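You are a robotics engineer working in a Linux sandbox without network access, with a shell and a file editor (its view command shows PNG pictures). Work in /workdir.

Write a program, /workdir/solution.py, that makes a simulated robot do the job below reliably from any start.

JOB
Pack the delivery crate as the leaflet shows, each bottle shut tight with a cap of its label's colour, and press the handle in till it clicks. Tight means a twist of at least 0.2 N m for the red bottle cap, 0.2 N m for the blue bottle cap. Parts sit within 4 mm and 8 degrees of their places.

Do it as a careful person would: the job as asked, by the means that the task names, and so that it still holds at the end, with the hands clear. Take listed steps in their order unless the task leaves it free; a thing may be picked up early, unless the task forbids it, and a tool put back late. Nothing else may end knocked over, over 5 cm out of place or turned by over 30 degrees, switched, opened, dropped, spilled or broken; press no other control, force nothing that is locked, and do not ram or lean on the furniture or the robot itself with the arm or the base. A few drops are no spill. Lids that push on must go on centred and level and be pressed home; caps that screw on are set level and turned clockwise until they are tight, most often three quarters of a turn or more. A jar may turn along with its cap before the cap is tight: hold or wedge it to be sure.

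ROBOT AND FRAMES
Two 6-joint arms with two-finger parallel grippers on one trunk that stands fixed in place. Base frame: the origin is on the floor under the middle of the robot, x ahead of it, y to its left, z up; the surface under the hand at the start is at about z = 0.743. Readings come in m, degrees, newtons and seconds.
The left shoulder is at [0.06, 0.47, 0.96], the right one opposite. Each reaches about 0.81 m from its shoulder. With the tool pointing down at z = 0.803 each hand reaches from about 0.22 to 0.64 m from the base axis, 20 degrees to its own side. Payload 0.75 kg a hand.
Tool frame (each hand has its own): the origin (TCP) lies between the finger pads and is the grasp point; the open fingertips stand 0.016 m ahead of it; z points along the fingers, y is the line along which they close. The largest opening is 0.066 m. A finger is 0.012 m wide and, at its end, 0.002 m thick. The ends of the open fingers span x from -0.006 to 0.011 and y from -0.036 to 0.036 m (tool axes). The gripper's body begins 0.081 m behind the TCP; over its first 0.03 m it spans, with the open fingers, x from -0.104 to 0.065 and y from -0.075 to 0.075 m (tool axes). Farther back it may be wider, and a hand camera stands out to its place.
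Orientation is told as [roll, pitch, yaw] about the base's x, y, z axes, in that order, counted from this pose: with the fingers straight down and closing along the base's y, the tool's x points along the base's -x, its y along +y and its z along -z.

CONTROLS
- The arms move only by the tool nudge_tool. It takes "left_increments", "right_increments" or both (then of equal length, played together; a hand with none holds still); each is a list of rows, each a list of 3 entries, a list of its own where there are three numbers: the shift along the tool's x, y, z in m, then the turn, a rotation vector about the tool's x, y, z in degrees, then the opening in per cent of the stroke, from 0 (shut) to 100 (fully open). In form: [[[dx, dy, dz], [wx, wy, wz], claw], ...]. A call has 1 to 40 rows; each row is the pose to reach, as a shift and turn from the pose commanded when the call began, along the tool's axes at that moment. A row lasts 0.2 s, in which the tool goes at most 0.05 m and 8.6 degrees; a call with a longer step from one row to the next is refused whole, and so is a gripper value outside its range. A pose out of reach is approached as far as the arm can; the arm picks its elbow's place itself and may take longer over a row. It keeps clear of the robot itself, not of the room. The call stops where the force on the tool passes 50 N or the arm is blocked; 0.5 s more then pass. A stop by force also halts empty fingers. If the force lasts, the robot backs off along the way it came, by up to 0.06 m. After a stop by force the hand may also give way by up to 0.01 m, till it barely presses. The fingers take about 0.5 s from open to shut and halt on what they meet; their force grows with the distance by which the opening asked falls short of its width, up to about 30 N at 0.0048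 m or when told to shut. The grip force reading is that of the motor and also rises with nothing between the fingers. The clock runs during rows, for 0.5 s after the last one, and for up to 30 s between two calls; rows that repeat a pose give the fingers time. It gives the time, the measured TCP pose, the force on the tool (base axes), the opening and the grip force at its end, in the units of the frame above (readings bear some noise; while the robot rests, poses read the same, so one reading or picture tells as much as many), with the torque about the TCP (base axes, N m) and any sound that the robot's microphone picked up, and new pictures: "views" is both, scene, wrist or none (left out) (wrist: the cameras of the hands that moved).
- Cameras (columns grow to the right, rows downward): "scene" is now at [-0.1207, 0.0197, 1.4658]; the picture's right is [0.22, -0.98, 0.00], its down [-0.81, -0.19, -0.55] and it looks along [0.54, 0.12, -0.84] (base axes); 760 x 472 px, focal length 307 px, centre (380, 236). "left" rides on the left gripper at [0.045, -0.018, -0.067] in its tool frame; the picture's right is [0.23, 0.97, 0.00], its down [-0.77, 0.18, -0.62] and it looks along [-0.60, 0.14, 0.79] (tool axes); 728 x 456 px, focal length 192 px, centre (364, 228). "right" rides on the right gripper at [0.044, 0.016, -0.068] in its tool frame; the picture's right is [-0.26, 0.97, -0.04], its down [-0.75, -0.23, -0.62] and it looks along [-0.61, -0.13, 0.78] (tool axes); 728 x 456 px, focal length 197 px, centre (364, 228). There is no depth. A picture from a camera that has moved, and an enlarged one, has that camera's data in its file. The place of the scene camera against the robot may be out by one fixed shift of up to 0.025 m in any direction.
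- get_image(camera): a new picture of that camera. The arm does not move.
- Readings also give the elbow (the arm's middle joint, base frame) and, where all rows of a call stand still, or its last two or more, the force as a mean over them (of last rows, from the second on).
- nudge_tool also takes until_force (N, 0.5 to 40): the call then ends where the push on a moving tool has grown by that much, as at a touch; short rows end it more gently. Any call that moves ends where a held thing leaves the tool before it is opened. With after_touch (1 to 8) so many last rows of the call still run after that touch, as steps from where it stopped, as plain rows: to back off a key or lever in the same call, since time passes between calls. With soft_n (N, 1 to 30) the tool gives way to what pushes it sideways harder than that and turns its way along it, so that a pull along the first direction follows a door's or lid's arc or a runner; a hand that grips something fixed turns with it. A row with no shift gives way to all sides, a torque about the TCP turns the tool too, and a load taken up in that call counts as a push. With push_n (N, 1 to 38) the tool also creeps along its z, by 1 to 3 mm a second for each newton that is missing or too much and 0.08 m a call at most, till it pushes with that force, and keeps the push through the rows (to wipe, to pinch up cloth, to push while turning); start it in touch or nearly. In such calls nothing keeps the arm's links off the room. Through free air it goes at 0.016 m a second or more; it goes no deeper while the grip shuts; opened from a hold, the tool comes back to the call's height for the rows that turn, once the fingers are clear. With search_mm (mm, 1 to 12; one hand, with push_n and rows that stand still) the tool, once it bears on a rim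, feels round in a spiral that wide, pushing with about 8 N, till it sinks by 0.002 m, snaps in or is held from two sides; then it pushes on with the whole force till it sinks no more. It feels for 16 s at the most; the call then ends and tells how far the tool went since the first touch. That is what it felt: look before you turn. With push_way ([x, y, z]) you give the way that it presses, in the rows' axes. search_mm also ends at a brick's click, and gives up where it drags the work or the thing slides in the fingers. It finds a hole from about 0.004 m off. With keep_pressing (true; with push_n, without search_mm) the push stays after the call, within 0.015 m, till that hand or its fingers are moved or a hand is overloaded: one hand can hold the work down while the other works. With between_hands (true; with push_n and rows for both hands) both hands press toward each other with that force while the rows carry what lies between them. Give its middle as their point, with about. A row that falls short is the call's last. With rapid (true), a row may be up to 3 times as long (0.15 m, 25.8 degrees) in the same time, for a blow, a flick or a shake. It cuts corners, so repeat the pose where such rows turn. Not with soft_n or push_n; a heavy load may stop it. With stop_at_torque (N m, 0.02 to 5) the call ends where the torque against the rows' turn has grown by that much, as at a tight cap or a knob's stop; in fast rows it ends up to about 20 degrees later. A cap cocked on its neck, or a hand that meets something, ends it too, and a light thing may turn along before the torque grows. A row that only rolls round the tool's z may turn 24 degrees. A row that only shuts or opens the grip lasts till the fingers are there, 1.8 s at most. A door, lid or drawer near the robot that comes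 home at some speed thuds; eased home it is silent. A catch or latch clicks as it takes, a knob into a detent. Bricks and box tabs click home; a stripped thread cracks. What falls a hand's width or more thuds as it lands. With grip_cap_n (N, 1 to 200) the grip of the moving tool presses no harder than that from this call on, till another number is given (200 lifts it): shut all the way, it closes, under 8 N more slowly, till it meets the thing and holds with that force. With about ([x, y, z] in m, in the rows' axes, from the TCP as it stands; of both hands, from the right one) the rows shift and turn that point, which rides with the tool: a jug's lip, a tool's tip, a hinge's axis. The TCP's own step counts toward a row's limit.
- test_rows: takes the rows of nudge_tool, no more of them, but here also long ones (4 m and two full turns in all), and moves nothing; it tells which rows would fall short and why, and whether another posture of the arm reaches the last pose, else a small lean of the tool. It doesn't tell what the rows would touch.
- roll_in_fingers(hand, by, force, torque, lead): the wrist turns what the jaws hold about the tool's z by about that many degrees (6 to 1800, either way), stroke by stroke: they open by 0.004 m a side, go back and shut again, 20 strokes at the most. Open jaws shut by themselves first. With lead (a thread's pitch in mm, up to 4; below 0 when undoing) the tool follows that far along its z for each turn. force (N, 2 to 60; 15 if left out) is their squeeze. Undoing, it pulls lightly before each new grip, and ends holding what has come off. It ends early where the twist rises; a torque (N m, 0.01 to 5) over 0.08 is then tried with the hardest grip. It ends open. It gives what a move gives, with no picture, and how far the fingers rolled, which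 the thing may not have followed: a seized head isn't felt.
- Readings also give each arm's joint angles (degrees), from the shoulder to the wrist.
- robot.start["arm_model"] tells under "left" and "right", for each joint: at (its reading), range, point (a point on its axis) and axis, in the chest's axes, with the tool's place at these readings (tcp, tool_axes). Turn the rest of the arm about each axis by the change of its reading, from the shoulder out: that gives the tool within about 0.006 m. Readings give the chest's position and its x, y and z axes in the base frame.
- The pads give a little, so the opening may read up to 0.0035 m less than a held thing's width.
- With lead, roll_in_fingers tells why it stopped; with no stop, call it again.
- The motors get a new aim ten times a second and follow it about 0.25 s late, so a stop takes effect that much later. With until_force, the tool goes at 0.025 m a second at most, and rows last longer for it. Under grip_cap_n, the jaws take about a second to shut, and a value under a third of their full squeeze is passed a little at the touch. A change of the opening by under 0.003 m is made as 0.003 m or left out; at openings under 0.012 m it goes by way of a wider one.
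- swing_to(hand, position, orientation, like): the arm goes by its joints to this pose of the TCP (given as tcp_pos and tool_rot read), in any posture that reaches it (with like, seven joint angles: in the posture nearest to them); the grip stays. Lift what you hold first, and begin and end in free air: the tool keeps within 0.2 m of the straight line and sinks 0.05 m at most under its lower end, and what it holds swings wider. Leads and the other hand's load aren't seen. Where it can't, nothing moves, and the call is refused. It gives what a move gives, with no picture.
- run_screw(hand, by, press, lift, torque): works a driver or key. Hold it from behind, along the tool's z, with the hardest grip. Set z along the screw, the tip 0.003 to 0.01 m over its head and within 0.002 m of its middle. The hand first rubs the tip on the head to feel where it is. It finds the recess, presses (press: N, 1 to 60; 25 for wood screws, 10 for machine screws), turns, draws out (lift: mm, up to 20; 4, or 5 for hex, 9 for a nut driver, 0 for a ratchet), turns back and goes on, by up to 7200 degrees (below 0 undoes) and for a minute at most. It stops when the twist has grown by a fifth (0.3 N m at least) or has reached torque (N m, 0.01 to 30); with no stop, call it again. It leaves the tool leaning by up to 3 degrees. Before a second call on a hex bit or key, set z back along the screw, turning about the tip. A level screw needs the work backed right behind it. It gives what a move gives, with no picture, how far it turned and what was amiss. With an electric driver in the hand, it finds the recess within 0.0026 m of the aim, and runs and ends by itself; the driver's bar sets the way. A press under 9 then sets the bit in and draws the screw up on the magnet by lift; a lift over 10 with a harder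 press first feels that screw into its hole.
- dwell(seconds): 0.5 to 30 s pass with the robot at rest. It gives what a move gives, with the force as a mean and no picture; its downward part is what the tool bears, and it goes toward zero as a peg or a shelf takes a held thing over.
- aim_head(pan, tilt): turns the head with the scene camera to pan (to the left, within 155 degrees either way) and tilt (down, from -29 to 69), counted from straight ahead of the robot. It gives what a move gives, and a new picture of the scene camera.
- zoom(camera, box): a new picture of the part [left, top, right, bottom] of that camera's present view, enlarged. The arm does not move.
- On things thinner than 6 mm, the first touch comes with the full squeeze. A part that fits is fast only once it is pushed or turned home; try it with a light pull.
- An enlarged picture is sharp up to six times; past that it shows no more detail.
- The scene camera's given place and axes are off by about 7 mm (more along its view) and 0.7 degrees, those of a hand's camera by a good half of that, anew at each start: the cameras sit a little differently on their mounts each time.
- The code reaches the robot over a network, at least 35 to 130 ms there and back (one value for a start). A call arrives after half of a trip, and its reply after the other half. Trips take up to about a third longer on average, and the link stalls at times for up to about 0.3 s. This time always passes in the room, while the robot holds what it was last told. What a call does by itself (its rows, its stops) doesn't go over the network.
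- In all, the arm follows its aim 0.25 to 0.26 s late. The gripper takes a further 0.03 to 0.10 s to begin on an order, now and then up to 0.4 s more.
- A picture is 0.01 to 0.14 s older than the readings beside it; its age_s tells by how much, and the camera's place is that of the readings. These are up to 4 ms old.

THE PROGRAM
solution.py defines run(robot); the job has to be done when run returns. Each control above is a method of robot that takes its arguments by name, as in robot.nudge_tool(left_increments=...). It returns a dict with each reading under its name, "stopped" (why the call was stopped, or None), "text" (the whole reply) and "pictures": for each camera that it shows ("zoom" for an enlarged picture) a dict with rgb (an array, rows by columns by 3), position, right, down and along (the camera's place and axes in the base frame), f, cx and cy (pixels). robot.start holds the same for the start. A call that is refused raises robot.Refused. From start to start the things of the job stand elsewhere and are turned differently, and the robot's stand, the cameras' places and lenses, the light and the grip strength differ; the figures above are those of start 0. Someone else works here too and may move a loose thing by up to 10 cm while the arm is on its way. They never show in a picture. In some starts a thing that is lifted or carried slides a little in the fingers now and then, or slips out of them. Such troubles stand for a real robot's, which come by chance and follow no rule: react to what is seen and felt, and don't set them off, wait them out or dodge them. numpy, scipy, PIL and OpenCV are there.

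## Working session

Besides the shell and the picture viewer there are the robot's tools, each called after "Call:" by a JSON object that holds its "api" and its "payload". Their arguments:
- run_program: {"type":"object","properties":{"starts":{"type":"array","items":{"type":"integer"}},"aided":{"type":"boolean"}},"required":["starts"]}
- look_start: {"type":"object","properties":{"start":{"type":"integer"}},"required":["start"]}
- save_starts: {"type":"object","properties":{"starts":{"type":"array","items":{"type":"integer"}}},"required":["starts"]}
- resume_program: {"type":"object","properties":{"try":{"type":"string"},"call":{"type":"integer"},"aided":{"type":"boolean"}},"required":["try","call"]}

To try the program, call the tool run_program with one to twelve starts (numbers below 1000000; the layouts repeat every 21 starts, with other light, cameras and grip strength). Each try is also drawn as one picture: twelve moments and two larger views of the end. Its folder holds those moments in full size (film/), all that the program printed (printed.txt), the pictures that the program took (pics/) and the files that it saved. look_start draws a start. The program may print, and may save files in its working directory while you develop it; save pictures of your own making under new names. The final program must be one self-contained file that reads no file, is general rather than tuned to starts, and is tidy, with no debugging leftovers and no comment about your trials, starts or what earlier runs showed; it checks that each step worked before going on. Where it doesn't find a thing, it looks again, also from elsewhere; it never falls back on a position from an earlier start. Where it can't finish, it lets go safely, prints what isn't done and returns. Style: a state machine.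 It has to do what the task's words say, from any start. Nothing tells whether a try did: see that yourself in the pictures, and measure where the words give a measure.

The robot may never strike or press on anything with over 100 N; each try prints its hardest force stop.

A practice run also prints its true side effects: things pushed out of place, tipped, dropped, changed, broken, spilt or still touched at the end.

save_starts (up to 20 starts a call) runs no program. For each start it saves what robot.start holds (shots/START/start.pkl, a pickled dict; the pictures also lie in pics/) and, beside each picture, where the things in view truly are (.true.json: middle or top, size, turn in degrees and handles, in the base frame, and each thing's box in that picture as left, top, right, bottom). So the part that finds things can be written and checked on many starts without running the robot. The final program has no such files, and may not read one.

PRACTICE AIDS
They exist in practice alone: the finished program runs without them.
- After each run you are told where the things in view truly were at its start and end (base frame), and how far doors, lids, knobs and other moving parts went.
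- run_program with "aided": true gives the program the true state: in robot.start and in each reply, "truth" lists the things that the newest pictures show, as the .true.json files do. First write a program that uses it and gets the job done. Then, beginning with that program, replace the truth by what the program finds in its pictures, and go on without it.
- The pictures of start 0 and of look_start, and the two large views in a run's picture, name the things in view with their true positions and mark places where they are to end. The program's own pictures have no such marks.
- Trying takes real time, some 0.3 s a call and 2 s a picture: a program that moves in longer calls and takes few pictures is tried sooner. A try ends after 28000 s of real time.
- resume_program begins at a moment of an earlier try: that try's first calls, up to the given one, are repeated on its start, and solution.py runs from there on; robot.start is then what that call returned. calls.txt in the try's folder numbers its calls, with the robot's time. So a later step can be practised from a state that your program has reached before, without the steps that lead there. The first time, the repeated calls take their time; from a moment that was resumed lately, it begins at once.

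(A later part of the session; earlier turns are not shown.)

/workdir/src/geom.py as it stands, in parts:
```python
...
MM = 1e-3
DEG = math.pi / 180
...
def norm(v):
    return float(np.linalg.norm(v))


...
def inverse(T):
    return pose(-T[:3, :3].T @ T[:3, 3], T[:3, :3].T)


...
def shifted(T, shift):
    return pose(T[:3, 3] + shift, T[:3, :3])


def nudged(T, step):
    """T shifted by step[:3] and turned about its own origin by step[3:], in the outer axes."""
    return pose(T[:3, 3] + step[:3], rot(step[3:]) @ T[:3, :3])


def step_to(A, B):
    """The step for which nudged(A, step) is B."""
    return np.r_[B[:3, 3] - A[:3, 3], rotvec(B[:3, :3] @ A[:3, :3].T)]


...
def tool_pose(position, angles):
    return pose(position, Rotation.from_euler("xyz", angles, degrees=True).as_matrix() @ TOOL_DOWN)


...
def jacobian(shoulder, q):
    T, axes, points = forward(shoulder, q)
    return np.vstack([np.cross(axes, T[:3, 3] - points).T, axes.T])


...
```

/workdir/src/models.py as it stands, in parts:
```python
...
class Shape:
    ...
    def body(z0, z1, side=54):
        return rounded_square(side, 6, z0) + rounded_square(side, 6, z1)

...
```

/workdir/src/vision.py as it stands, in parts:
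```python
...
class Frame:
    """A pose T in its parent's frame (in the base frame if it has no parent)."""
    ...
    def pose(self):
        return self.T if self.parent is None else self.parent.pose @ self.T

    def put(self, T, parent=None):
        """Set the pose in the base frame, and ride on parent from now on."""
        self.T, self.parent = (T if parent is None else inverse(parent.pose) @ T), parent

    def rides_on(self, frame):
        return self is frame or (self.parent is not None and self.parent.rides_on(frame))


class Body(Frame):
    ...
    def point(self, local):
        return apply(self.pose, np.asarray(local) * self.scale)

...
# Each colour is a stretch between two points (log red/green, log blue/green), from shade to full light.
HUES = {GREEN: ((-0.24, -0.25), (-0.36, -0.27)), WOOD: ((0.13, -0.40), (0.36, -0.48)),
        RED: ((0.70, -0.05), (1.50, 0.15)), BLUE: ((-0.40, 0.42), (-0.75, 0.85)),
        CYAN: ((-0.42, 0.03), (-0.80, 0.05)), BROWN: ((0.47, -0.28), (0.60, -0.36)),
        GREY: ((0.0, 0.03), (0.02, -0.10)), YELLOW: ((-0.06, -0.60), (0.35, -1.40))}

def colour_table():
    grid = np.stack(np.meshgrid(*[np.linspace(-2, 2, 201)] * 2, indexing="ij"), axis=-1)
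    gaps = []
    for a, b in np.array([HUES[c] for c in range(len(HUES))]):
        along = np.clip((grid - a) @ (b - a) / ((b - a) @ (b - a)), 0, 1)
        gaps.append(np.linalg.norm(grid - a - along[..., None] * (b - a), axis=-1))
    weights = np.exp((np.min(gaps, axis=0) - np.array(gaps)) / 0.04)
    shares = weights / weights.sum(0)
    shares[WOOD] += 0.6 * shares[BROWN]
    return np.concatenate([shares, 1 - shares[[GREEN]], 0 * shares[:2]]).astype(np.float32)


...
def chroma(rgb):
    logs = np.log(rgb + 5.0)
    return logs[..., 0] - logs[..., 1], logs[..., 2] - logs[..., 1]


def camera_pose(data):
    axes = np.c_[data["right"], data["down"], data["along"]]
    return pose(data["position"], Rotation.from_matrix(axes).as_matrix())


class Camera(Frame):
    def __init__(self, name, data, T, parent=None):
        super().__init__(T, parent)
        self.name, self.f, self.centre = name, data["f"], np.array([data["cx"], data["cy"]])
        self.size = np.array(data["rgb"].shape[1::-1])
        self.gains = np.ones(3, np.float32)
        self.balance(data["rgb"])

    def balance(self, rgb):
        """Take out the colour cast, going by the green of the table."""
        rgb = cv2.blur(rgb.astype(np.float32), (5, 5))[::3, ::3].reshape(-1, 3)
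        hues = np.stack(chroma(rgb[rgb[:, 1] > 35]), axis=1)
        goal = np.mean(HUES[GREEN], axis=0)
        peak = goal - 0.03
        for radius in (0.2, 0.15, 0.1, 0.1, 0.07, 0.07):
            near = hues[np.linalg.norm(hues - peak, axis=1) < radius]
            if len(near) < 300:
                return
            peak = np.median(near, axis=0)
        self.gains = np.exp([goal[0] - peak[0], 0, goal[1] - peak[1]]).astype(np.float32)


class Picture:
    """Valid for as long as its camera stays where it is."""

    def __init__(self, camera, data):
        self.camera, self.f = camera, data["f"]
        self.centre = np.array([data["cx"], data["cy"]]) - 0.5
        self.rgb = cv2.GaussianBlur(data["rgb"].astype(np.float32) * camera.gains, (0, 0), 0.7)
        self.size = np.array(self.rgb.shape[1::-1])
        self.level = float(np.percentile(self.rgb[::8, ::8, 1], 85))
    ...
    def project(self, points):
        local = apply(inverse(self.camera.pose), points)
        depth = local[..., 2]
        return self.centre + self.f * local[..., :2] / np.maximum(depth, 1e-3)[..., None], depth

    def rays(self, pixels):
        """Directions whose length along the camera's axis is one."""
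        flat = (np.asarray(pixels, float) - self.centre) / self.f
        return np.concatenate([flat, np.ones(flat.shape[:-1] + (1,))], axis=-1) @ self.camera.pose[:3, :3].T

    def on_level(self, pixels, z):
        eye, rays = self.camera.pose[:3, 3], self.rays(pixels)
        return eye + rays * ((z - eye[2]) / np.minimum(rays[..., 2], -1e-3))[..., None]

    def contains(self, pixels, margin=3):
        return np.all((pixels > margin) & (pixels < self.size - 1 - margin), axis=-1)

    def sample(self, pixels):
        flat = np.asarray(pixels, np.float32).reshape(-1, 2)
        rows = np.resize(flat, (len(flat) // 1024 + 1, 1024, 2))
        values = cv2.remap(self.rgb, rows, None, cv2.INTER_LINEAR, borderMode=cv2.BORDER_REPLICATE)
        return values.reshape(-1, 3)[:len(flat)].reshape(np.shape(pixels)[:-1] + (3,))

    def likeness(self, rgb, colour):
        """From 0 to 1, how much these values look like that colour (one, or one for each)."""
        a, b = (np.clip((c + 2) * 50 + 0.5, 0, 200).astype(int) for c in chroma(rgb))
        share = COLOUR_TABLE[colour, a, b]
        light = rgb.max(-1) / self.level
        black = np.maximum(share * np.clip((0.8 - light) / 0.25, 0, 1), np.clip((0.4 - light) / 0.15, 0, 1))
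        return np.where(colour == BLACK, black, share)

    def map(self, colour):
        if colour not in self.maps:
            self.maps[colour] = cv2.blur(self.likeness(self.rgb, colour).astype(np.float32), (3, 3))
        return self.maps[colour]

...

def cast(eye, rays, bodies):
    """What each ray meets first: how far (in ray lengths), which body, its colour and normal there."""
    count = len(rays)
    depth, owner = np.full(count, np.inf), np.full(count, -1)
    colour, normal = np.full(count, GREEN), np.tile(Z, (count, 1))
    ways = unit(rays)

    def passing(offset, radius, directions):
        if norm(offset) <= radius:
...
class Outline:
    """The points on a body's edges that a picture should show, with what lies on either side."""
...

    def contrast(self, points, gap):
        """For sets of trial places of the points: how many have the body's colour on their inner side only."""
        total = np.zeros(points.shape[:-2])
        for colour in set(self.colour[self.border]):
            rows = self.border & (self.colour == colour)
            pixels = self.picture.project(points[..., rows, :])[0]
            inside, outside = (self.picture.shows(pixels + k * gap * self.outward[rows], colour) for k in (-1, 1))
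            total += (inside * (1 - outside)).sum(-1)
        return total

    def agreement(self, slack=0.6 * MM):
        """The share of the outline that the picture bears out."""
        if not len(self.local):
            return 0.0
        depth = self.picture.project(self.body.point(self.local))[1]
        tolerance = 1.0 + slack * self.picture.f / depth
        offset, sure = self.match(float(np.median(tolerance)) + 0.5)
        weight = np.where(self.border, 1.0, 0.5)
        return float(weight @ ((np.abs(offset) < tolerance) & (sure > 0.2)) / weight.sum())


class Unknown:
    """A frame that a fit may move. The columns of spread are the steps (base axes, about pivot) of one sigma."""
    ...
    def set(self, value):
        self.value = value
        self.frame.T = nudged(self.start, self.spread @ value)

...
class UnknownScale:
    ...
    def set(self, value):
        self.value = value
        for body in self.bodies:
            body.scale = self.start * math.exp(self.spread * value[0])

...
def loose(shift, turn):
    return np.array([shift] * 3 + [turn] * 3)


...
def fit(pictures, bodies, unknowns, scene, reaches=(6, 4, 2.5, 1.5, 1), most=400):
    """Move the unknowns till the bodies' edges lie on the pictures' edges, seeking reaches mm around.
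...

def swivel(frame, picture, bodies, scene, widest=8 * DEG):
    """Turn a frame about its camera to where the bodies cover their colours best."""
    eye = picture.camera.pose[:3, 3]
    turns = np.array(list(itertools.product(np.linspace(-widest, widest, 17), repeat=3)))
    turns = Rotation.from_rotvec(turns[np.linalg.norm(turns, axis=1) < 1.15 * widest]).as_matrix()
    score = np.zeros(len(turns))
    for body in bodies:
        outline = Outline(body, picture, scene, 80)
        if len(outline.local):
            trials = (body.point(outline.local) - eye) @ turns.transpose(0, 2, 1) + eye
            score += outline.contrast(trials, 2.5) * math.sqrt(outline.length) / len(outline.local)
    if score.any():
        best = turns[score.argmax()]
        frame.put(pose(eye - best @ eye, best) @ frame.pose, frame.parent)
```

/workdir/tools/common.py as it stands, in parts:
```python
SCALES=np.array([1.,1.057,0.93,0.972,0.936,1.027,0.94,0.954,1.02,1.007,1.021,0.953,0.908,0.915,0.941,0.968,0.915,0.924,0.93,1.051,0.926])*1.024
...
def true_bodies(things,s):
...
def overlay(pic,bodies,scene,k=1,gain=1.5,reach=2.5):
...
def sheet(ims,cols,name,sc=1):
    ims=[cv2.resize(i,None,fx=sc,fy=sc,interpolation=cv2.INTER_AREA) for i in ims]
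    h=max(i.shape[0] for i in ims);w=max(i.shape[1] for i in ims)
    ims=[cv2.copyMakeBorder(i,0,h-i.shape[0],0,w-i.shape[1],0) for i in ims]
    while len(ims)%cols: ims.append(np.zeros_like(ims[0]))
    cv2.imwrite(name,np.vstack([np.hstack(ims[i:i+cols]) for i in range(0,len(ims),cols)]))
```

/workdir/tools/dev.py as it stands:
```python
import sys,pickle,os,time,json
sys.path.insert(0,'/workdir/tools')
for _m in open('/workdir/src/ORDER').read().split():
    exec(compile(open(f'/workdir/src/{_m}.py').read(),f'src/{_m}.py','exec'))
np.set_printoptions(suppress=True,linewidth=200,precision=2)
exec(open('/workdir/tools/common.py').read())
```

```bash
cd /workdir && for s in $(seq 11 20); do ln -sfn 008_start$s runs/007_start$s; done
cat >> tools/common.py <<'EOF'
SH={'left':np.array([.06,.47,.96]),'right':np.array([.06,-.47,.96])}
def load(s,run='007'):
    L=pickle.load(open(f'runs/{run}_start{s}/log.pkl','rb')); T={}
    for _,_,r in L:
        for t in r.get('truth') or []:
            if not any(k[0]==t['name'] and norm(np.subtract(k[1],t['centre']))<.01 for k in T): T[(t['name'],tuple(t['centre']))]=t
    return L,list(T.values())
EOF
cat > tools/t5.py <<'EOF'
from dev import *
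import dev
def ch(v): v=np.median(v,axis=0); return np.log((v[[0,2]]+5)/(v[1]+5)).round(2), int(v[1])
CAM={}
for s in range(21):
    L,T=load(s); B=true_bodies(T,SCALES[s])
    d=L[3][2]['pictures']['scene']; cam=Camera('scene',d,camera_pose(d)); T0=cam.T; cam.gains=np.ones(3,np.float32)
    W=Picture(cam,d)
    g=np.array(list(itertools.product(np.linspace(0.0,.12,10),np.linspace(-.25,.25,20),[.84])))
    plat=np.median(W.sample(W.project(g)[0]),axis=0); cam.gains=((plat[1]/plat)*np.exp([-.02,0,.05])).astype(np.float32)
    W=Picture(cam,d)
    tiles=[Picture(cam,L[i][2]['pictures']['zoom']) for i in range(4,8)]
    # shift search
    O=[Outline(b,W,B,80) for b in B]; sh=np.array(list(itertools.product(np.arange(-.05,.051,.004),repeat=2))); sh=np.c_[sh,0*sh[:,0]]
    sc=sum(o.contrast(o.body.point(o.local)+sh[:,None],1.5)*math.sqrt(o.length)/len(o.local) for o in O if len(o.local))
    cam.T=shifted(cam.T,-sh[sc.argmax()])
    fit(tiles,B,[Unknown(cam,loose(.03,2*DEG))],B,(6,4,3,2,1,1))
    O=[Outline(b,p,B) for b in B for p in tiles]; ag=sum(o.agreement()*o.length for o in O)/sum(o.length for o in O)
    CAM[s]=cam.T
    out={}
    for p in tiles:
        px=np.stack(np.meshgrid(np.arange(4,756,3),np.arange(4,468,3)),-1); 
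        _,own,col,_=cast(cam.pose[:3,3],p.rays(px.reshape(-1,2)),B); col=col.reshape(px.shape[:2]); own=own.reshape(col.shape)
        P=p.on_level(px,.74); col[(own<0)&~((P[...,0]>.3)&(P[...,0]<.6)&(abs(P[...,1])<.3))]=20
        for c in (GREEN,WOOD,RED,BLUE,CYAN,BROWN,BLACK):
            m=ndimage.binary_erosion(col==c); out.setdefault(c,[]).append(p.sample(px[m]) if m.any() else np.zeros((0,3)))
    print('%2d %.2f'%(s,ag),(step_to(T0,cam.T)/loose(MM,DEG)).round(1),np.log(cam.gains[[0,2]]),*[ch(np.vstack(v))[0] for v in out.values()])
pickle.dump(CAM,open('tmp/cams.pkl','wb'))
EOF
time python3 tools/t5.py
```

```text
 0 0.79 [ 6.3 -8.9  6.5  0.2 -0.2 -0.1] [-0.01  0.06] [-0.23 -0.18] [ 0.24 -0.3 ] [ 0.97 -0.02] [-0.45  0.33] [-0.46  0.07] [ 0.36 -0.2 ] [ 0.02 -0.05]
 1 0.76 [-12.6   1.2  -7.5  -0.2  -0.6   0.3] [0.08 0.08] [-0.17 -0.1 ] [ 0.2  -0.27] [ 0.74 -0.01] [-0.34  0.48] [-0.42  0.13] [ 0.32 -0.19] [ 0.02 -0.  ]
 2 0.75 [ 7.3 -7.7  1.5 -0.1 -0.5 -1.1] [-0.01  0.02] [-0.21 -0.23] [ 0.19 -0.28] [ 0.79 -0.1 ] [-0.39  0.39] [-0.54  0.08] [ 0.32 -0.19] [-0.03 -0.06]
 3 0.65 [ 4.6 13.   5.8 -0.5  0.5  0.6] [0.05 0.01] [-0.19 -0.12] [ 0.2  -0.29] [ 0.72 -0.02] [-0.42  0.48] [-0.44  0.1 ] [ 0.32 -0.17] [ 0.01 -0.06]
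 4 0.71 [-6.3  2.3  4.  -0.3 -0.2  0. ] [0.01 0.04] [-0.12 -0.15] [ 0.21 -0.31] [ 0.88 -0.05] [-0.35  0.48] [-0.52  0.1 ] [ 0.34 -0.18] [ 0.02 -0.03]
 5 0.69 [17.1  2.5  9.7  0.  -0.1 -0.3] [-0.02  0.11] [-0.17 -0.24] [ 0.2  -0.28] [0.73 0.01] [-0.52  0.37] [-0.53  0.02] [ 0.28 -0.22] [-0.07 -0.1 ]
 6 0.70 [-6.2 -0.9  6.5  0.   0.2 -0.2] [0.04 0.09] [-0.13 -0.18] [ 0.18 -0.24] [0.81 0.01] [-0.32  0.37] [-0.44  0.08] [ 0.32 -0.16] [-0.03 -0.06]
 7 0.74 [  4.7 -13.    4.    0.3  -0.   -0. ] [-0.07  0.09] [-0.13 -0.15] [ 0.19 -0.29] [ 0.75 -0.11] [-0.38  0.46] [-0.48  0.08] [ 0.29 -0.25] [ 0.02 -0.04]
 8 0.75 [17.  14.7  3.4 -0.1  0.3  0. ] [ 0.07 -0.02] [-0.13 -0.14] [ 0.18 -0.32] [ 0.85 -0.18] [-0.37  0.45] [-0.48  0.13] [ 0.28 -0.26] [ 0.02 -0.11]
 9 0.68 [-1.6 15.1  2.9 -0.2 -0.3  0.6] [-0.03  0.11] [-0.16 -0.16] [ 0.17 -0.29] [ 0.87 -0.17] [-0.26  0.5 ] [-0.4   0.13] [ 0.25 -0.27] [-0.03 -0.06]
10 0.77 [14.3 16.5  5.7  0.1 -0.6 -0.3] [0.09 0.04] [-0.14 -0.17] [ 0.19 -0.25] [0.91 0.03] [-0.3   0.44] [-0.39  0.1 ] [ 0.33 -0.25] [-0.02 -0.06]
11 0.68 [11.6  3.5  9.7 -0.2  0.2 -0.3] [-0.08  0.08] [-0.19 -0.19] [ 0.16 -0.28] [ 0.63 -0.05] [-0.36  0.44] [-0.4  0.1] [ 0.28 -0.22] [ 0.   -0.07]
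12 0.63 [-11.3  -1.3  -0.8   0.1  -0.6  -0.3] [-0.04  0.13] [-0.15 -0.08] [ 0.16 -0.27] [ 0.85 -0.11] [-0.38  0.54] [-0.42  0.12] [ 0.27 -0.18] [-0.03 -0.08]
13 0.68 [ -0.4 -18.   12.3   0.4  -0.4   0.5] [-0.01  0.06] [-0.22 -0.15] [ 0.2  -0.27] [ 0.75 -0.02] [-0.04  0.21] [-0.48  0.06] [ 0.3  -0.27] [ 0.04 -0.02]
14 0.78 [0.9 7.5 5.2 0.1 0.1 0.4] [-0.02 -0.04] [-0.16 -0.19] [ 0.18 -0.3 ] [0.81 0.  ] [-0.44  0.51] [-0.48  0.13] [ 0.31 -0.19] [ 0.03 -0.05]
15 0.68 [  1.8 -10.9   4.4   0.5  -0.   -0.1] [-0.05  0.03] [-0.12 -0.14] [ 0.18 -0.32] [ 0.95 -0.14] [-0.22  0.5 ] [-0.46  0.08] [ 0.31 -0.31] [ 0.01 -0.04]
16 0.75 [-1.4 14.3 -3.5 -0.3  0.9 -0. ] [-0.    0.16] [-0.23 -0.25] [ 0.2  -0.35] [ 0.9  -0.06] [-0.44  0.41] [-0.49  0.12] [ 0.3  -0.31] [-0.01 -0.09]
17 0.86 [ 3.3 -1.9 14.5 -0.3  0.   0.8] [-0.05  0.16] [-0.21 -0.18] [ 0.24 -0.34] [ 0.94 -0.07] [-0.44  0.48] [-0.54  0.12] [ 0.34 -0.17] [ 0.02 -0.05]
18 0.77 [-0.4 15.4  2.4  0.4  0.2 -0.4] [-0.    0.01] [-0.21 -0.15] [ 0.2 -0.4] [ 0.93 -0.26] [-0.38  0.45] [-0.61  0.11] [ 0.32 -0.33] [ 0.02 -0.07]
19 0.73 [-23.7   1.2  10.7   0.1   0.1  -0.3] [-0.06 -0.  ] [-0.21 -0.19] [ 0.19 -0.24] [ 0.72 -0.01] [-0.34  0.35] [-0.47  0.06] [ 0.28 -0.25] [ 0.01 -0.02]
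20 0.77 [-3.4 12.1 15.3 -0.1  0.1 -0.2] [0.05 0.11] [-0.18 -0.14] [ 0.19 -0.31] [ 0.83 -0.13] [-0.43  0.28] [-0.46  0.1 ] [ 0.31 -0.25] [-0.02 -0.12]
real	0m15.084s
user	0m15.095s
sys	0m0.168s
```

```bash
cd /workdir && cat > tools/t6.py <<'EOF'
from dev import *
def ch(v): v=np.median(v,axis=0); return np.log((v[[0,2]]+5)/(v[1]+5)).round(2)
for s in range(21):
    L,T=load(s); o=[]
    for h in ('left','right'):
        P=[r['pictures'][h]['rgb'] for n,k,r in L if h in r.get('pictures',{})]
        f=[];g=[];w=[]
        for im in P[:8]:
            im=cv2.blur(im.astype(np.float32),(5,5)); v=im[::3,::3].reshape(-1,3)
            f.append(im[230:330,5:100].reshape(-1,3).mean(0))
            a,b=chroma(v); m=(a<-.08)&(b<-.05)&(v[:,1]>40); g.append(np.median(v[m],axis=0)); m=(v[:,1]>np.percentile(v[:,1],93))&(abs(a)<.15)&(abs(b)<.2); w.append(np.median(v[m],axis=0) if m.sum()>50 else np.full(3,np.nan))
        o+=[h[0],'fing',np.median(f,0).round(0),'tab',ch(g),int(np.median(g,0)[1]),'white',ch([np.nanmedian(w,0)])]
    print(s,*o)
EOF
time python3 tools/t6.py
```

```text
0 l fing [38. 38. 37.] tab [-0.23 -0.19] 97 white [-0.   -0.04] r fing [76. 76. 72.] tab [-0.21 -0.2 ] 84 white [ 0.02 -0.03]
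1 l fing [38. 41. 39.] tab [-0.24 -0.19] 98 white [-0.07 -0.05] r fing [128. 139. 128.] tab [-0.2  -0.16] 121 white [-0.02 -0.05]
2 l fing [47. 52. 56.] tab [-0.29 -0.18] 96 white [-0.08  0.02] r fing [139. 142. 131.] tab [-0.2  -0.26] 106 white [-0.01 -0.07]
3 l fing [53. 54. 58.] tab [-0.23 -0.07] 92 white [0.   0.06] r fing [116. 134. 124.] tab [-0.33 -0.17] 109 white [-0.12 -0.07]
4 l fing [67. 62. 58.] tab [-0.22 -0.1 ] 90 white [ 0.09 -0.06] r fing [157. 142. 141.] tab [-0.09 -0.1 ] 87 white [0.1  0.01]
5 l fing [60. 61. 47.] tab [-0.16 -0.38] 96 white [ 0.01 -0.16] r fing [141. 123. 107.] tab [-0.09 -0.29] 112 white [ 0.1  -0.06]
6 l fing [71. 69. 64.] tab [-0.09 -0.28] 88 white [ 0.04 -0.09] r fing [172. 163. 142.] tab [-0.11 -0.32] 106 white [ 0.05 -0.1 ]
7 l fing [59. 54. 49.] tab [-0.24 -0.13] 106 white [ 0.09 -0.08] r fing [150. 165. 137.] tab [-0.18 -0.27] 142 white [-0.06 -0.14]
8 l fing [52. 49. 46.] tab [-0.14 -0.13] 86 white [-0.01  0.  ] r fing [107. 111. 105.] tab [-0.18 -0.13] 86 white [-0.05 -0.01]
9 l fing [46. 43. 42.] tab [-0.12 -0.25] 81 white [ 0.04 -0.05] r fing [133. 125. 106.] tab [-0.12 -0.19] 97 white [ 0.1  -0.09]
10 l fing [38. 38. 40.] tab [-0.12 -0.13] 95 white [0.01 0.05] r fing [112. 111. 105.] tab [-0.17 -0.23] 107 white [-0.02 -0.05]
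11 l fing [111. 112. 101.] tab [-0.18 -0.31] 130 white [-0.01 -0.1 ] r fing [120. 123. 109.] tab [-0.2 -0.3] 148 white [-0.02 -0.1 ]
12 l fing [40. 39. 34.] tab [-0.15 -0.16] 100 white [ 0.01 -0.05] r fing [148. 135. 111.] tab [-0.11 -0.21] 118 white [ 0.04 -0.04]
13 l fing [35. 34. 32.] tab [-0.2  -0.22] 95 white [ 0.03 -0.07] r fing [109. 108.  97.] tab [-0.28 -0.21] 96 white [-0.02 -0.05]
14 l fing [56. 60. 58.] tab [-0.21 -0.22] 104 white [-0.05 -0.02] r fing [142. 121. 108.] tab [-0.12 -0.19] 95 white [ 0.05 -0.02]
15 l fing [61. 62. 60.] tab [-0.14 -0.22] 119 white [-0.02 -0.06] r fing [107. 102.  91.] tab [-0.23 -0.18] 123 white [ 0.06 -0.1 ]
16 l fing [61. 59. 52.] tab [-0.16 -0.36] 110 white [ 0.02 -0.09] r fing [163. 166. 142.] tab [-0.21 -0.34] 134 white [-0.02 -0.11]
17 l fing [44. 44. 42.] tab [-0.19 -0.26] 93 white [ 0.01 -0.06] r fing [114. 117. 113.] tab [-0.2  -0.16] 102 white [-0.03 -0.02]
18 l fing [41. 43. 40.] tab [-0.23 -0.26] 93 white [-0.04 -0.1 ] r fing [158. 167. 148.] tab [-0.24 -0.19] 99 white [-0.08 -0.05]
19 l fing [28. 28. 24.] tab [-0.22 -0.31] 93 white [ 0.  -0.1] r fing [113. 114.  98.] tab [-0.25 -0.34] 124 white [-0.   -0.14]
20 l fing [53. 53. 47.] tab [-0.19 -0.23] 103 white [-0.01 -0.07] r fing [129. 135. 121.] tab [-0.19 -0.23] 94 white [-0.01 -0.08]
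real	0m1.270s
user	0m1.343s
sys	0m0.128s
```

```bash
cd /workdir && python3 - <<'EOF'
import re
s=open('src/vision.py').read()
a=s.index('HUES = {'); b=s.index('def colour_table')
s=s[:a]+'''HUES = {GREEN: ((-0.14, -0.16), (-0.22, -0.20)), WOOD: ((0.12, -0.27), (0.28, -0.40)),
        RED: ((0.62, -0.05), (1.50, 0.0)), BLUE: ((-0.30, 0.36), (-0.65, 0.80)),
        CYAN: ((-0.36, 0.08), (-0.75, 0.14)), BROWN: ((0.30, -0.21), (0.46, -0.30)),
        GREY: ((0.0, 0.05), (0.02, -0.05)), YELLOW: ((0.05, -0.70), (0.35, -1.40))}


'''+s[b:]
a=s.index('    def balance(self'); b=s.index('class Picture')
s=s[:a]+'''    def balance(self, picture, table, scene):
        """Take out the colour cast, going by the green of the table."""
        points = np.array(list(itertools.product(np.linspace(0.25, 0.7, 30), np.linspace(-0.5, 0.5, 60), [table])))
        eye = self.pose[:3, 3]
        pixels, depth = picture.project(points)
        bare = picture.contains(pixels) & (depth > 0) & (cast(eye, points - eye, scene)[1] < 0)
        rgb = picture.sample(pixels[bare])
        hues = np.stack(chroma(rgb[rgb[:, 1] > 0.4 * picture.level]), axis=1)
        peak = np.median(hues, axis=0)
        for radius in (0.15, 0.1, 0.07):
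            peak = np.median(hues[np.linalg.norm(hues - peak, axis=1) < radius], axis=0)
        red, blue = np.mean(HUES[GREEN], axis=0) - peak
        self.gains = self.gains * np.exp([red, 0, blue]).astype(np.float32)


'''+s[b:]
s=s.replace('''        self.balance(data["rgb"])\n''','')
open('src/vision.py','w').write(s)
EOF
cat > tools/t3.py <<'EOF'
from dev import *
from multiprocessing import Pool
CAM=pickle.load(open('tmp/cams.pkl','rb'))
def one(s):
    OUT=[]
    L,T=load(s); st=L[0][2]; B=true_bodies(T,SCALES[s]); tab=min(b.pose[2,3] for b in B)
    for h in ('left','right'):
        d=st['pictures'][h]; hand=Frame(tool_pose(st[h+'_tcp_pos'],st[h+'_tool_rot']))
        M=inverse(hand.T)@camera_pose(d); c=Camera(h,d,M,hand)
        for i,(n,k,r) in enumerate(L):
            if h not in r.get('pictures',{}): continue
            R=camera_pose(r['pictures'][h])@inverse(M); hand.T=R
            F=[Body(FINGERS[k],pose([0,k*r[h+'_grip_width']/2,0]),hand) for k in(-1,1)]
            if i==0: c.balance(Picture(c,r['pictures'][h]),tab,F)
            pic=Picture(c,r['pictures'][h])
            if i==0: fit([pic],F,[Unknown(c,loose(4*MM,.3*DEG))],F,(20,20,12,8,4,2,1))
            swivel(hand,pic,B,B+F)
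            fit([pic],B,[Unknown(hand,loose(15*MM,3*DEG),c.pose[:3,3])],B+F,(12,8,6,4,2,1,1))
            O=[Outline(b,pic,B+F) for b in B]; ag=sum(o.agreement()*o.length for o in O)/sum(o.length for o in O)
            q=np.array(r[h+'_joint angles'])[[0,1,3,4,5,6]]*([-1,1,1,-1,1,-1] if h=='left' else 1)*DEG
            e=step_to(R,hand.T); dq=np.linalg.solve(jacobian(SH[h],q),e)
            OUT.append(dict(s=s,h=h,i=i,q=q,R=R,T=hand.T,ag=ag,mount=c.T,M=M,scene=CAM[s],gains=c.gains,dq=dq,fag=np.mean([Outline(f,pic,F).agreement() for f in F])))
    return OUT
if __name__=='__main__':
    OUT=sum(Pool(2).map(one,range(21)),[])
    pickle.dump(OUT,open('tmp/views.pkl','wb')); print(np.sort([o['ag'] for o in OUT])[[0,1,2,3,5,10,20,50,150,250,400]]); print(np.sort([o['fag'] for o in OUT])[[0,1,2,3,5,10,20,50,150,250,400]])
    print([(o['s'],o['h'][0],o['i']) for o in OUT if o['ag']<.4])
EOF
export OMP_NUM_THREADS=1 OPENBLAS_NUM_THREADS=1; time python3 tools/t3.py
```

```text
[0.04 0.05 0.06 0.07 0.07 0.08 0.1  0.13 0.32 0.69 0.78]
[0.44 0.44 0.46 0.48 0.49 0.57 0.63 0.74 0.84 0.89 0.94]
[(0, 'l', 0), (0, 'l', 11), (0, 'l', 21), (0, 'l', 25), (1, 'l', 0), (1, 'l', 9), (1, 'l', 11), (1, 'l', 13), (1, 'l', 15), (1, 'l', 17), (1, 'l', 19), (1, 'l', 21), (1, 'l', 23), (1, 'l', 27), (1, 'l', 29), (1, 'l', 31), (1, 'r', 44), (1, 'r', 56), (3, 'r', 36), (3, 'r', 38), (3, 'r', 48), (3, 'r', 50), (4, 'l', 0), (4, 'l', 9), (4, 'l', 11), (4, 'l', 13), (4, 'l', 15), (4, 'l', 17), (4, 'l', 19), (4, 'l', 21), (4, 'l', 23), (4, 'l', 25), (4, 'l', 27), (4, 'l', 29), (4, 'l', 31), (4, 'r', 0), (4, 'r', 36), (4, 'r', 44), (5, 'l', 9), (5, 'l', 15), (5, 'l', 23), (5, 'l', 31), (6, 'l', 0), (6, 'l', 13), (6, 'l', 21), (6, 'r', 34), (6, 'r', 48), (6, 'r', 52), (7, 'l', 0), (7, 'l', 9), (7, 'l',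 15), (7, 'l', 25), (7, 'l', 27), (7, 'r', 0), (7, 'r', 42), (7, 'r', 54), (8, 'r', 40), (8, 'r', 50), (8, 'r', 54), (8, 'r', 56), (9, 'l', 0), (9, 'l', 9), (9, 'l', 11), (9, 'l', 13), (9, 'l', 15), (9, 'l', 17), (9, 'l', 19), (9, 'l', 21), (9, 'l', 23), (9, 'l', 25), (9, 'l', 27), (9, 'l', 29), (9, 'l', 31), (10, 'l', 0), (10, 'l', 15), (10, 'r', 0), (10, 'r', 36), (10, 'r', 40), (10, 'r', 44), (10, 'r', 46), (10, 'r', 48), (10, 'r', 52), (10, 'r', 54), (10, 'r', 56), (11, 'l', 15), (11, 'r', 46), (11, 'r', 52), (12, 'l', 13), (12, 'r', 34), (13, 'l', 0), (13, 'l', 11), (13, 'l', 13), (13, 'l', 15), (13, 'l', 17), (13, 'l', 19), (13, 'l', 21), (13, 'l', 23), (13, 'l', 25), (13, 'l', 27), (13, 'l', 29), (13, 'l', 31), (14, 'l', 9), (14, 'l', 29), (14, 'r', 44), (14, 'r', 50), (15, 'l', 0), (16, 'l', 0), (16, 'l', 9), (16, 'l', 13), (16, 'l', 15), (16, 'l', 17), (16, 'l', 25), (16, 'l', 27), (16, 'r', 0), (16, 'r', 34), (16, 'r', 36), (16, 'r', 38), (16, 'r', 40), (16, 'r', 44), (16, 'r', 46), (16, 'r', 48), (16, 'r', 50), (16, 'r', 52), (16, 'r', 54), (16, 'r', 56), (17, 'l', 0), (17, 'l', 11), (17, 'l', 15), (17, 'l', 17), (17, 'l', 23), (17, 'l', 27), (17, 'l', 31), (17, 'r', 0), (17, 'r', 36), (17, 'r', 42), (17, 'r', 44), (17, 'r', 46), (17, 'r', 48), (17, 'r', 52), (17, 'r', 56), (18, 'l', 11), (18, 'l', 15), (18, 'l', 17), (18, 'l', 19), (18, 'l', 21), (18, 'l', 23), (18, 'l', 29), (18, 'l', 31), (19, 'r', 34), (19, 'r', 36), (19, 'r', 38), (19, 'r', 48), (19, 'r', 50), (19, 'r', 52), (19, 'r', 54), (19, 'r', 56), (20, 'l', 9), (20, 'l', 11), (20, 'l', 13), (20, 'l', 15), (20, 'l', 19), (20, 'l', 21), (20, 'l', 25), (20, 'l', 27), (20, 'l', 29)]
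real	2m8.751s
user	3m41.802s
sys	0m3.880s
```

```bash
cd /workdir && cat > tools/t7.py <<'EOF'
from dev import *
V=pickle.load(open('tmp/views.pkl','rb')); ims=[]
for s,h,i in [(0,'left',11),(1,'left',9),(4,'left',11),(9,'left',13),(13,'left',15),(16,'right',36)]:
    o=[v for v in V if (v['s'],v['h'],v['i'])==(s,h,i)][0]
    L,T=load(s); B=true_bodies(T,SCALES[s]); r=L[i][2]; hand=Frame(o['R']); c=Camera(h,r['pictures'][h],o['mount'],hand); c.gains=o['gains']
    F=[Body(FINGERS[k],pose([0,k*r[h+'_grip_width']/2,0]),hand) for k in(-1,1)]
    print(c.gains,step_to(o['R'],o['T'])/loose(MM,DEG))
    ims.append(overlay(Picture(c,r['pictures'][h]),B+F,B+F,2,1.8))
sheet(ims,2,'tmp/o4.png',0.62)
g=[v for v in V if v['ag']>.55]; E=np.array([step_to(v['R'],v['T'])/loose(MM,DEG) for v in g]); print(len(g),E.std(0),abs(E).max(0))
EOF
python3 tools/t7.py
```

```text
[1.05 1.   1.  ] [-8.23  3.62 11.66  1.04 -2.98 -0.77]
[1.07 1.   1.01] [  3.85  -0.42 -18.55   2.3   -2.65  -1.65]
[0.87 1.   1.03] [-23.94 -12.37  -8.07   3.77  -1.39   1.71]
[0.94 1.   1.07] [-16.63   7.25  13.25   6.31  -2.93  -5.56]
[1.02 1.   1.03] [-27.26  12.77   2.25   1.71  -5.2   -3.31]
[1.03 1.   1.17] [ 7.06  5.01 15.27 -3.53  1.31  2.75]
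371 [2.75 3.59 1.76 1.49 1.35 1.67] [13.47 11.64 10.06  3.37  3.81  5.4 ]
```

View /workdir/tmp/o4.png

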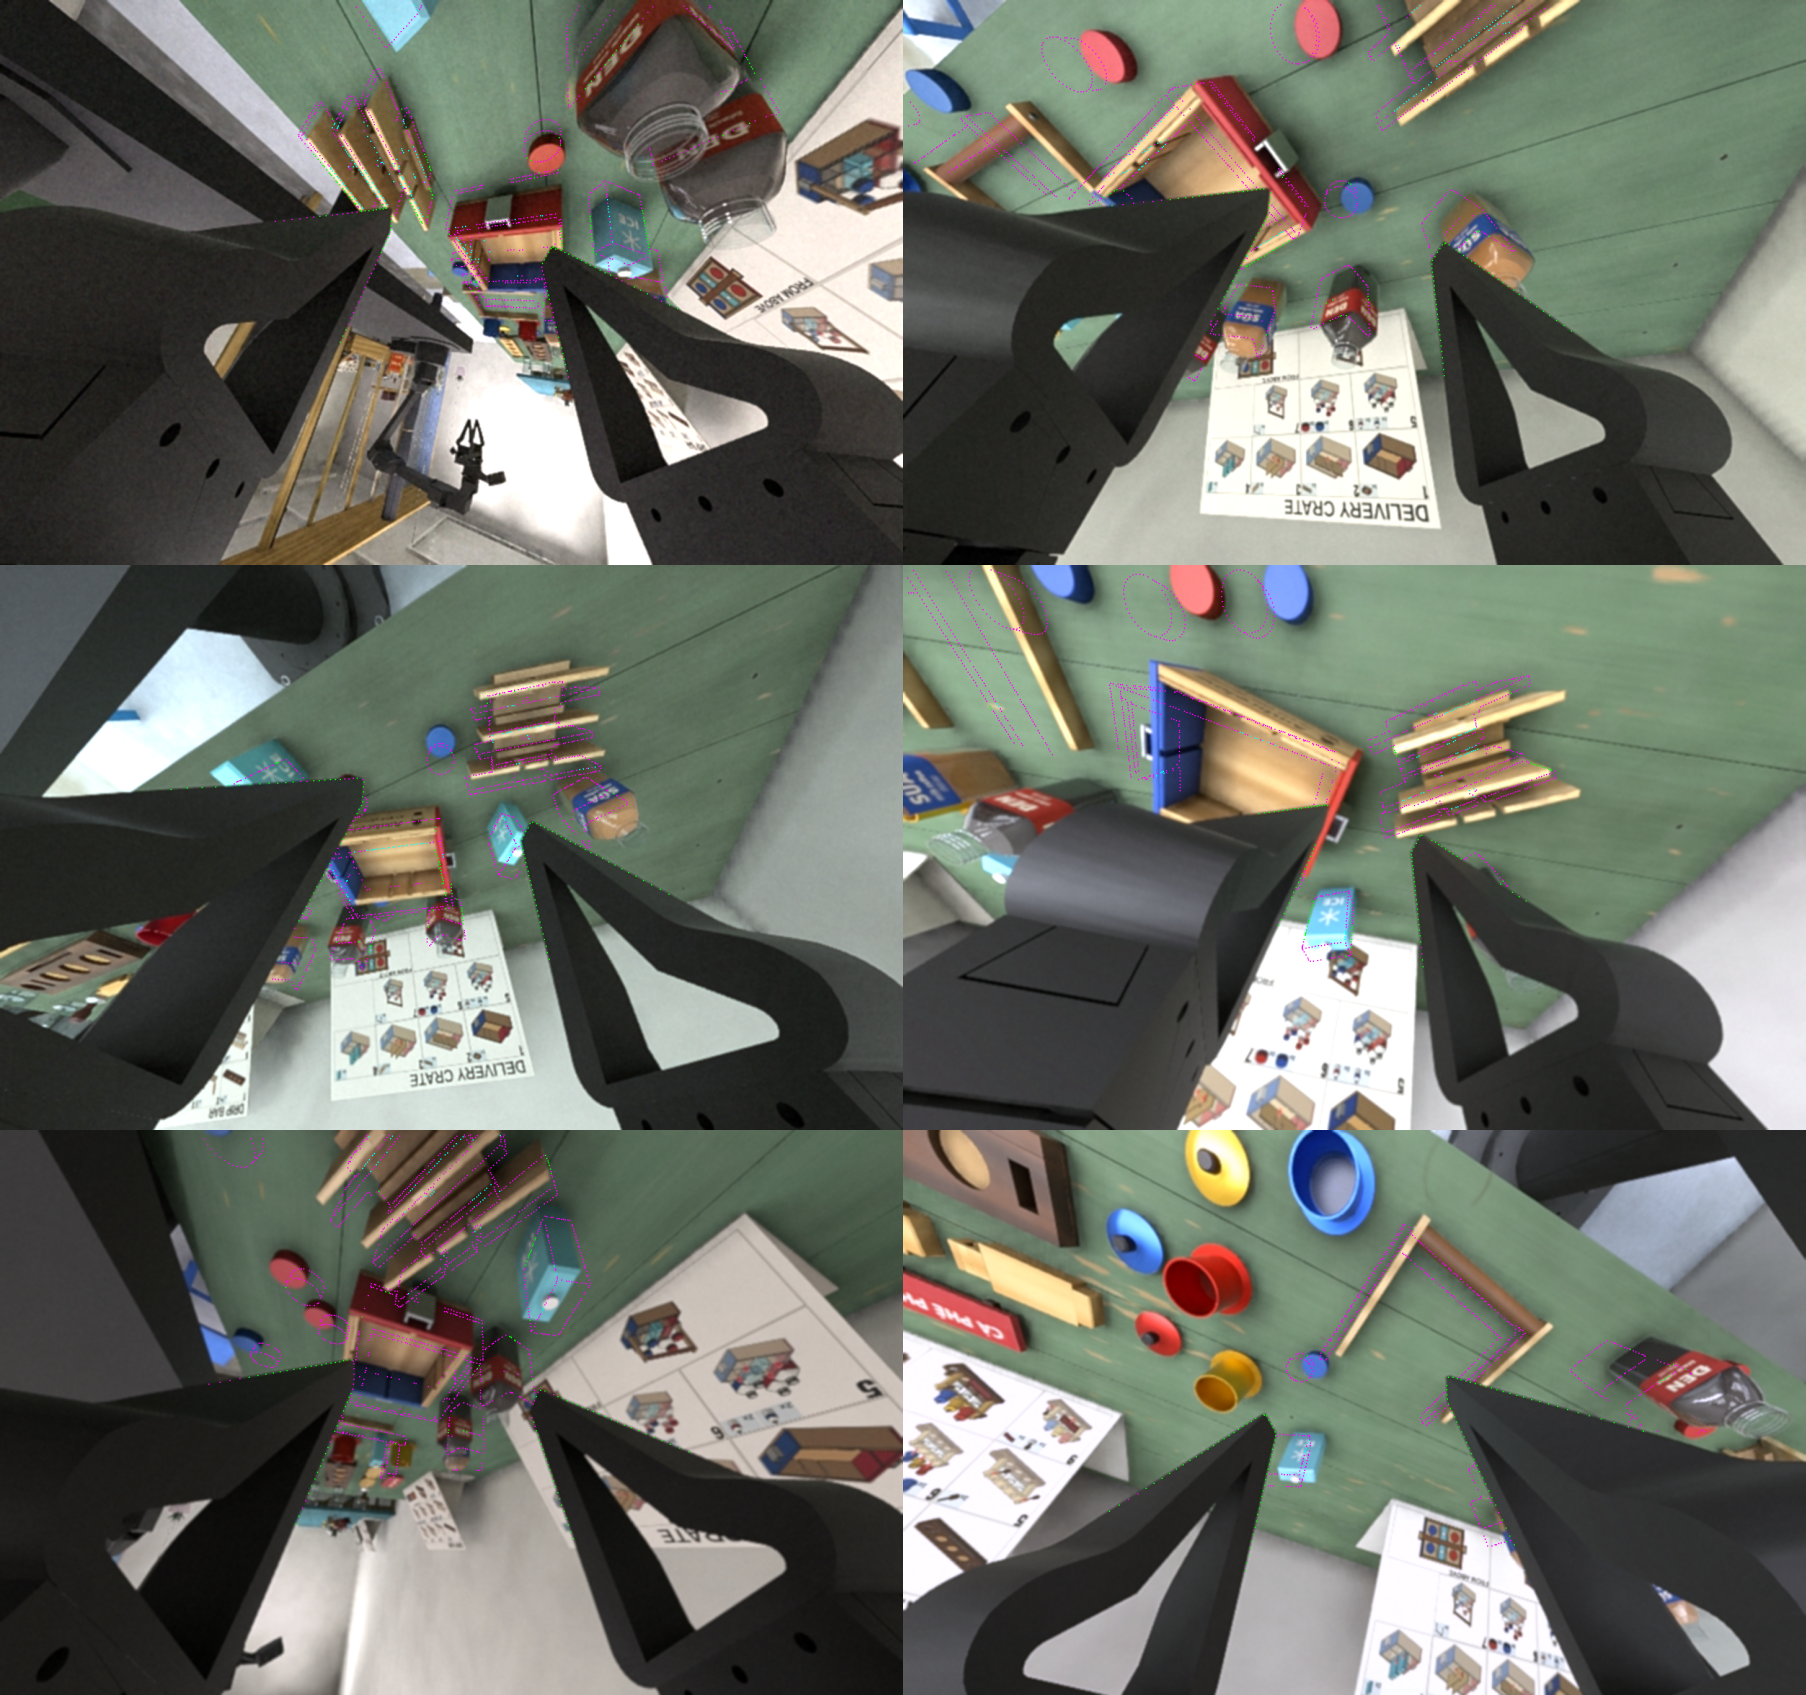

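```bash
cd /workdir && python3 - <<'EOF'
s=open('src/vision.py').read()
a=s.index('    def map(self, colour)'); b=s.index('def cast(')
s=s[:a]+'''    def mask(self, colour):
        return cv2.blur(self.likeness(self.rgb, colour).astype(np.float32), (3, 3)) > 0.45

    def outside_of(self, colour, pixels):
        """How many pixels these lie outside of that colour's patches; below zero inside."""
        if colour not in self.maps:
            inside = self.mask(colour).astype(np.uint8)
            outer, inner = (cv2.distanceTransform(m, cv2.DIST_L2, 3) for m in (1 - inside, inside))
            self.maps[colour] = np.clip(outer - inner, -500, 500)
        column, row = (np.clip(pixels[..., k] + 0.5, 0, self.size[k] - 1).astype(int) for k in (0, 1))
        return self.maps[colour][row, column]


'''+s[b:]
a=s.index('    def contrast(self'); b=s.index('    def agreement(')
s=s[:a]+'''    def nearness(self, points, blur):
        """For sets of trial places of the points: from 0 to 1, how well they follow their colours' borders."""
        total = np.zeros(points.shape[:-2])
        for colour in set(self.colour[self.border]):
            rows = self.border & (self.colour == colour)
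            pixels = self.picture.project(points[..., rows, :])[0]
            inner, outer = (self.picture.outside_of(colour, pixels + k * self.outward[rows]) for k in (-1.5, 1.5))
            miss = np.maximum(inner, 0) + np.maximum(-outer, 0)
            total += np.where(self.picture.contains(pixels, 0), blur / (blur + miss), 0.3).sum(-1)
        return total / max(1, self.border.sum())

'''+s[b:]
a=s.index('def swivel(')
s=s[:a]+'''def seek(frame, spread, pictures, bodies, scene, count=1200):
    """Move a frame to where the bodies cover their colours best, trying steps of about that spread."""
    outlines = [Outline(body, picture, scene, 60) for picture in pictures for body in bodies]
    outlines = [o for o in outlines if o.border.sum() > 5]
    random, origin, best = np.random.default_rng(0), frame.pose[:3, 3], np.zeros((1, 6))
    for width, blur in ((1.0, 8), (0.5, 5), (0.25, 3), (0.12, 2), (0.06, 2)):
        values = np.vstack([best, best[random.integers(len(best), size=count)] + width * random.normal(size=(count, 6))])
        steps = values * spread
        turns, shifts = Rotation.from_rotvec(steps[:, 3:]).as_matrix(), steps[:, None, :3]
        score, total = np.zeros(len(steps)), 1e-9
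        for outline in outlines:
            points = outline.body.point(outline.local) - origin
            points = points @ turns.transpose(0, 2, 1) + shifts if outline.body.rides_on(frame) else (points - shifts) @ turns
            score += outline.nearness(points + origin, blur) * math.sqrt(outline.length)
            total += math.sqrt(outline.length)
        best = values[np.argsort(0.002 * (values ** 2).sum(1) - score / total)[:round(20 * width ** 0.5)]]
    frame.put(nudged(frame.pose, best[0] * spread), frame.parent)
'''
open('src/vision.py','w').write(s)
s=open('tools/t3.py').read()
s=s.replace("swivel(hand,pic,B,B+F)","seek(hand,loose(8*MM,3*DEG),[pic],B,B+F)").replace("Unknown(hand,loose(15*MM,3*DEG),c.pose[:3,3])],B+F,(12,8,6,4,2,1,1)","Unknown(hand,loose(15*MM,3*DEG))],B+F,(6,4,2,1,1)")
open('tools/t3.py','w').write(s)
EOF
export OMP_NUM_THREADS=1 OPENBLAS_NUM_THREADS=1; time python3 tools/t3.py
```

```text
[0.51 0.54 0.55 0.59 0.6  0.62 0.64 0.67 0.72 0.75 0.8 ]
[0.44 0.44 0.46 0.48 0.49 0.57 0.63 0.74 0.84 0.89 0.94]
[]
real	2m34.664s
user	4m29.390s
sys	0m2.986s
```

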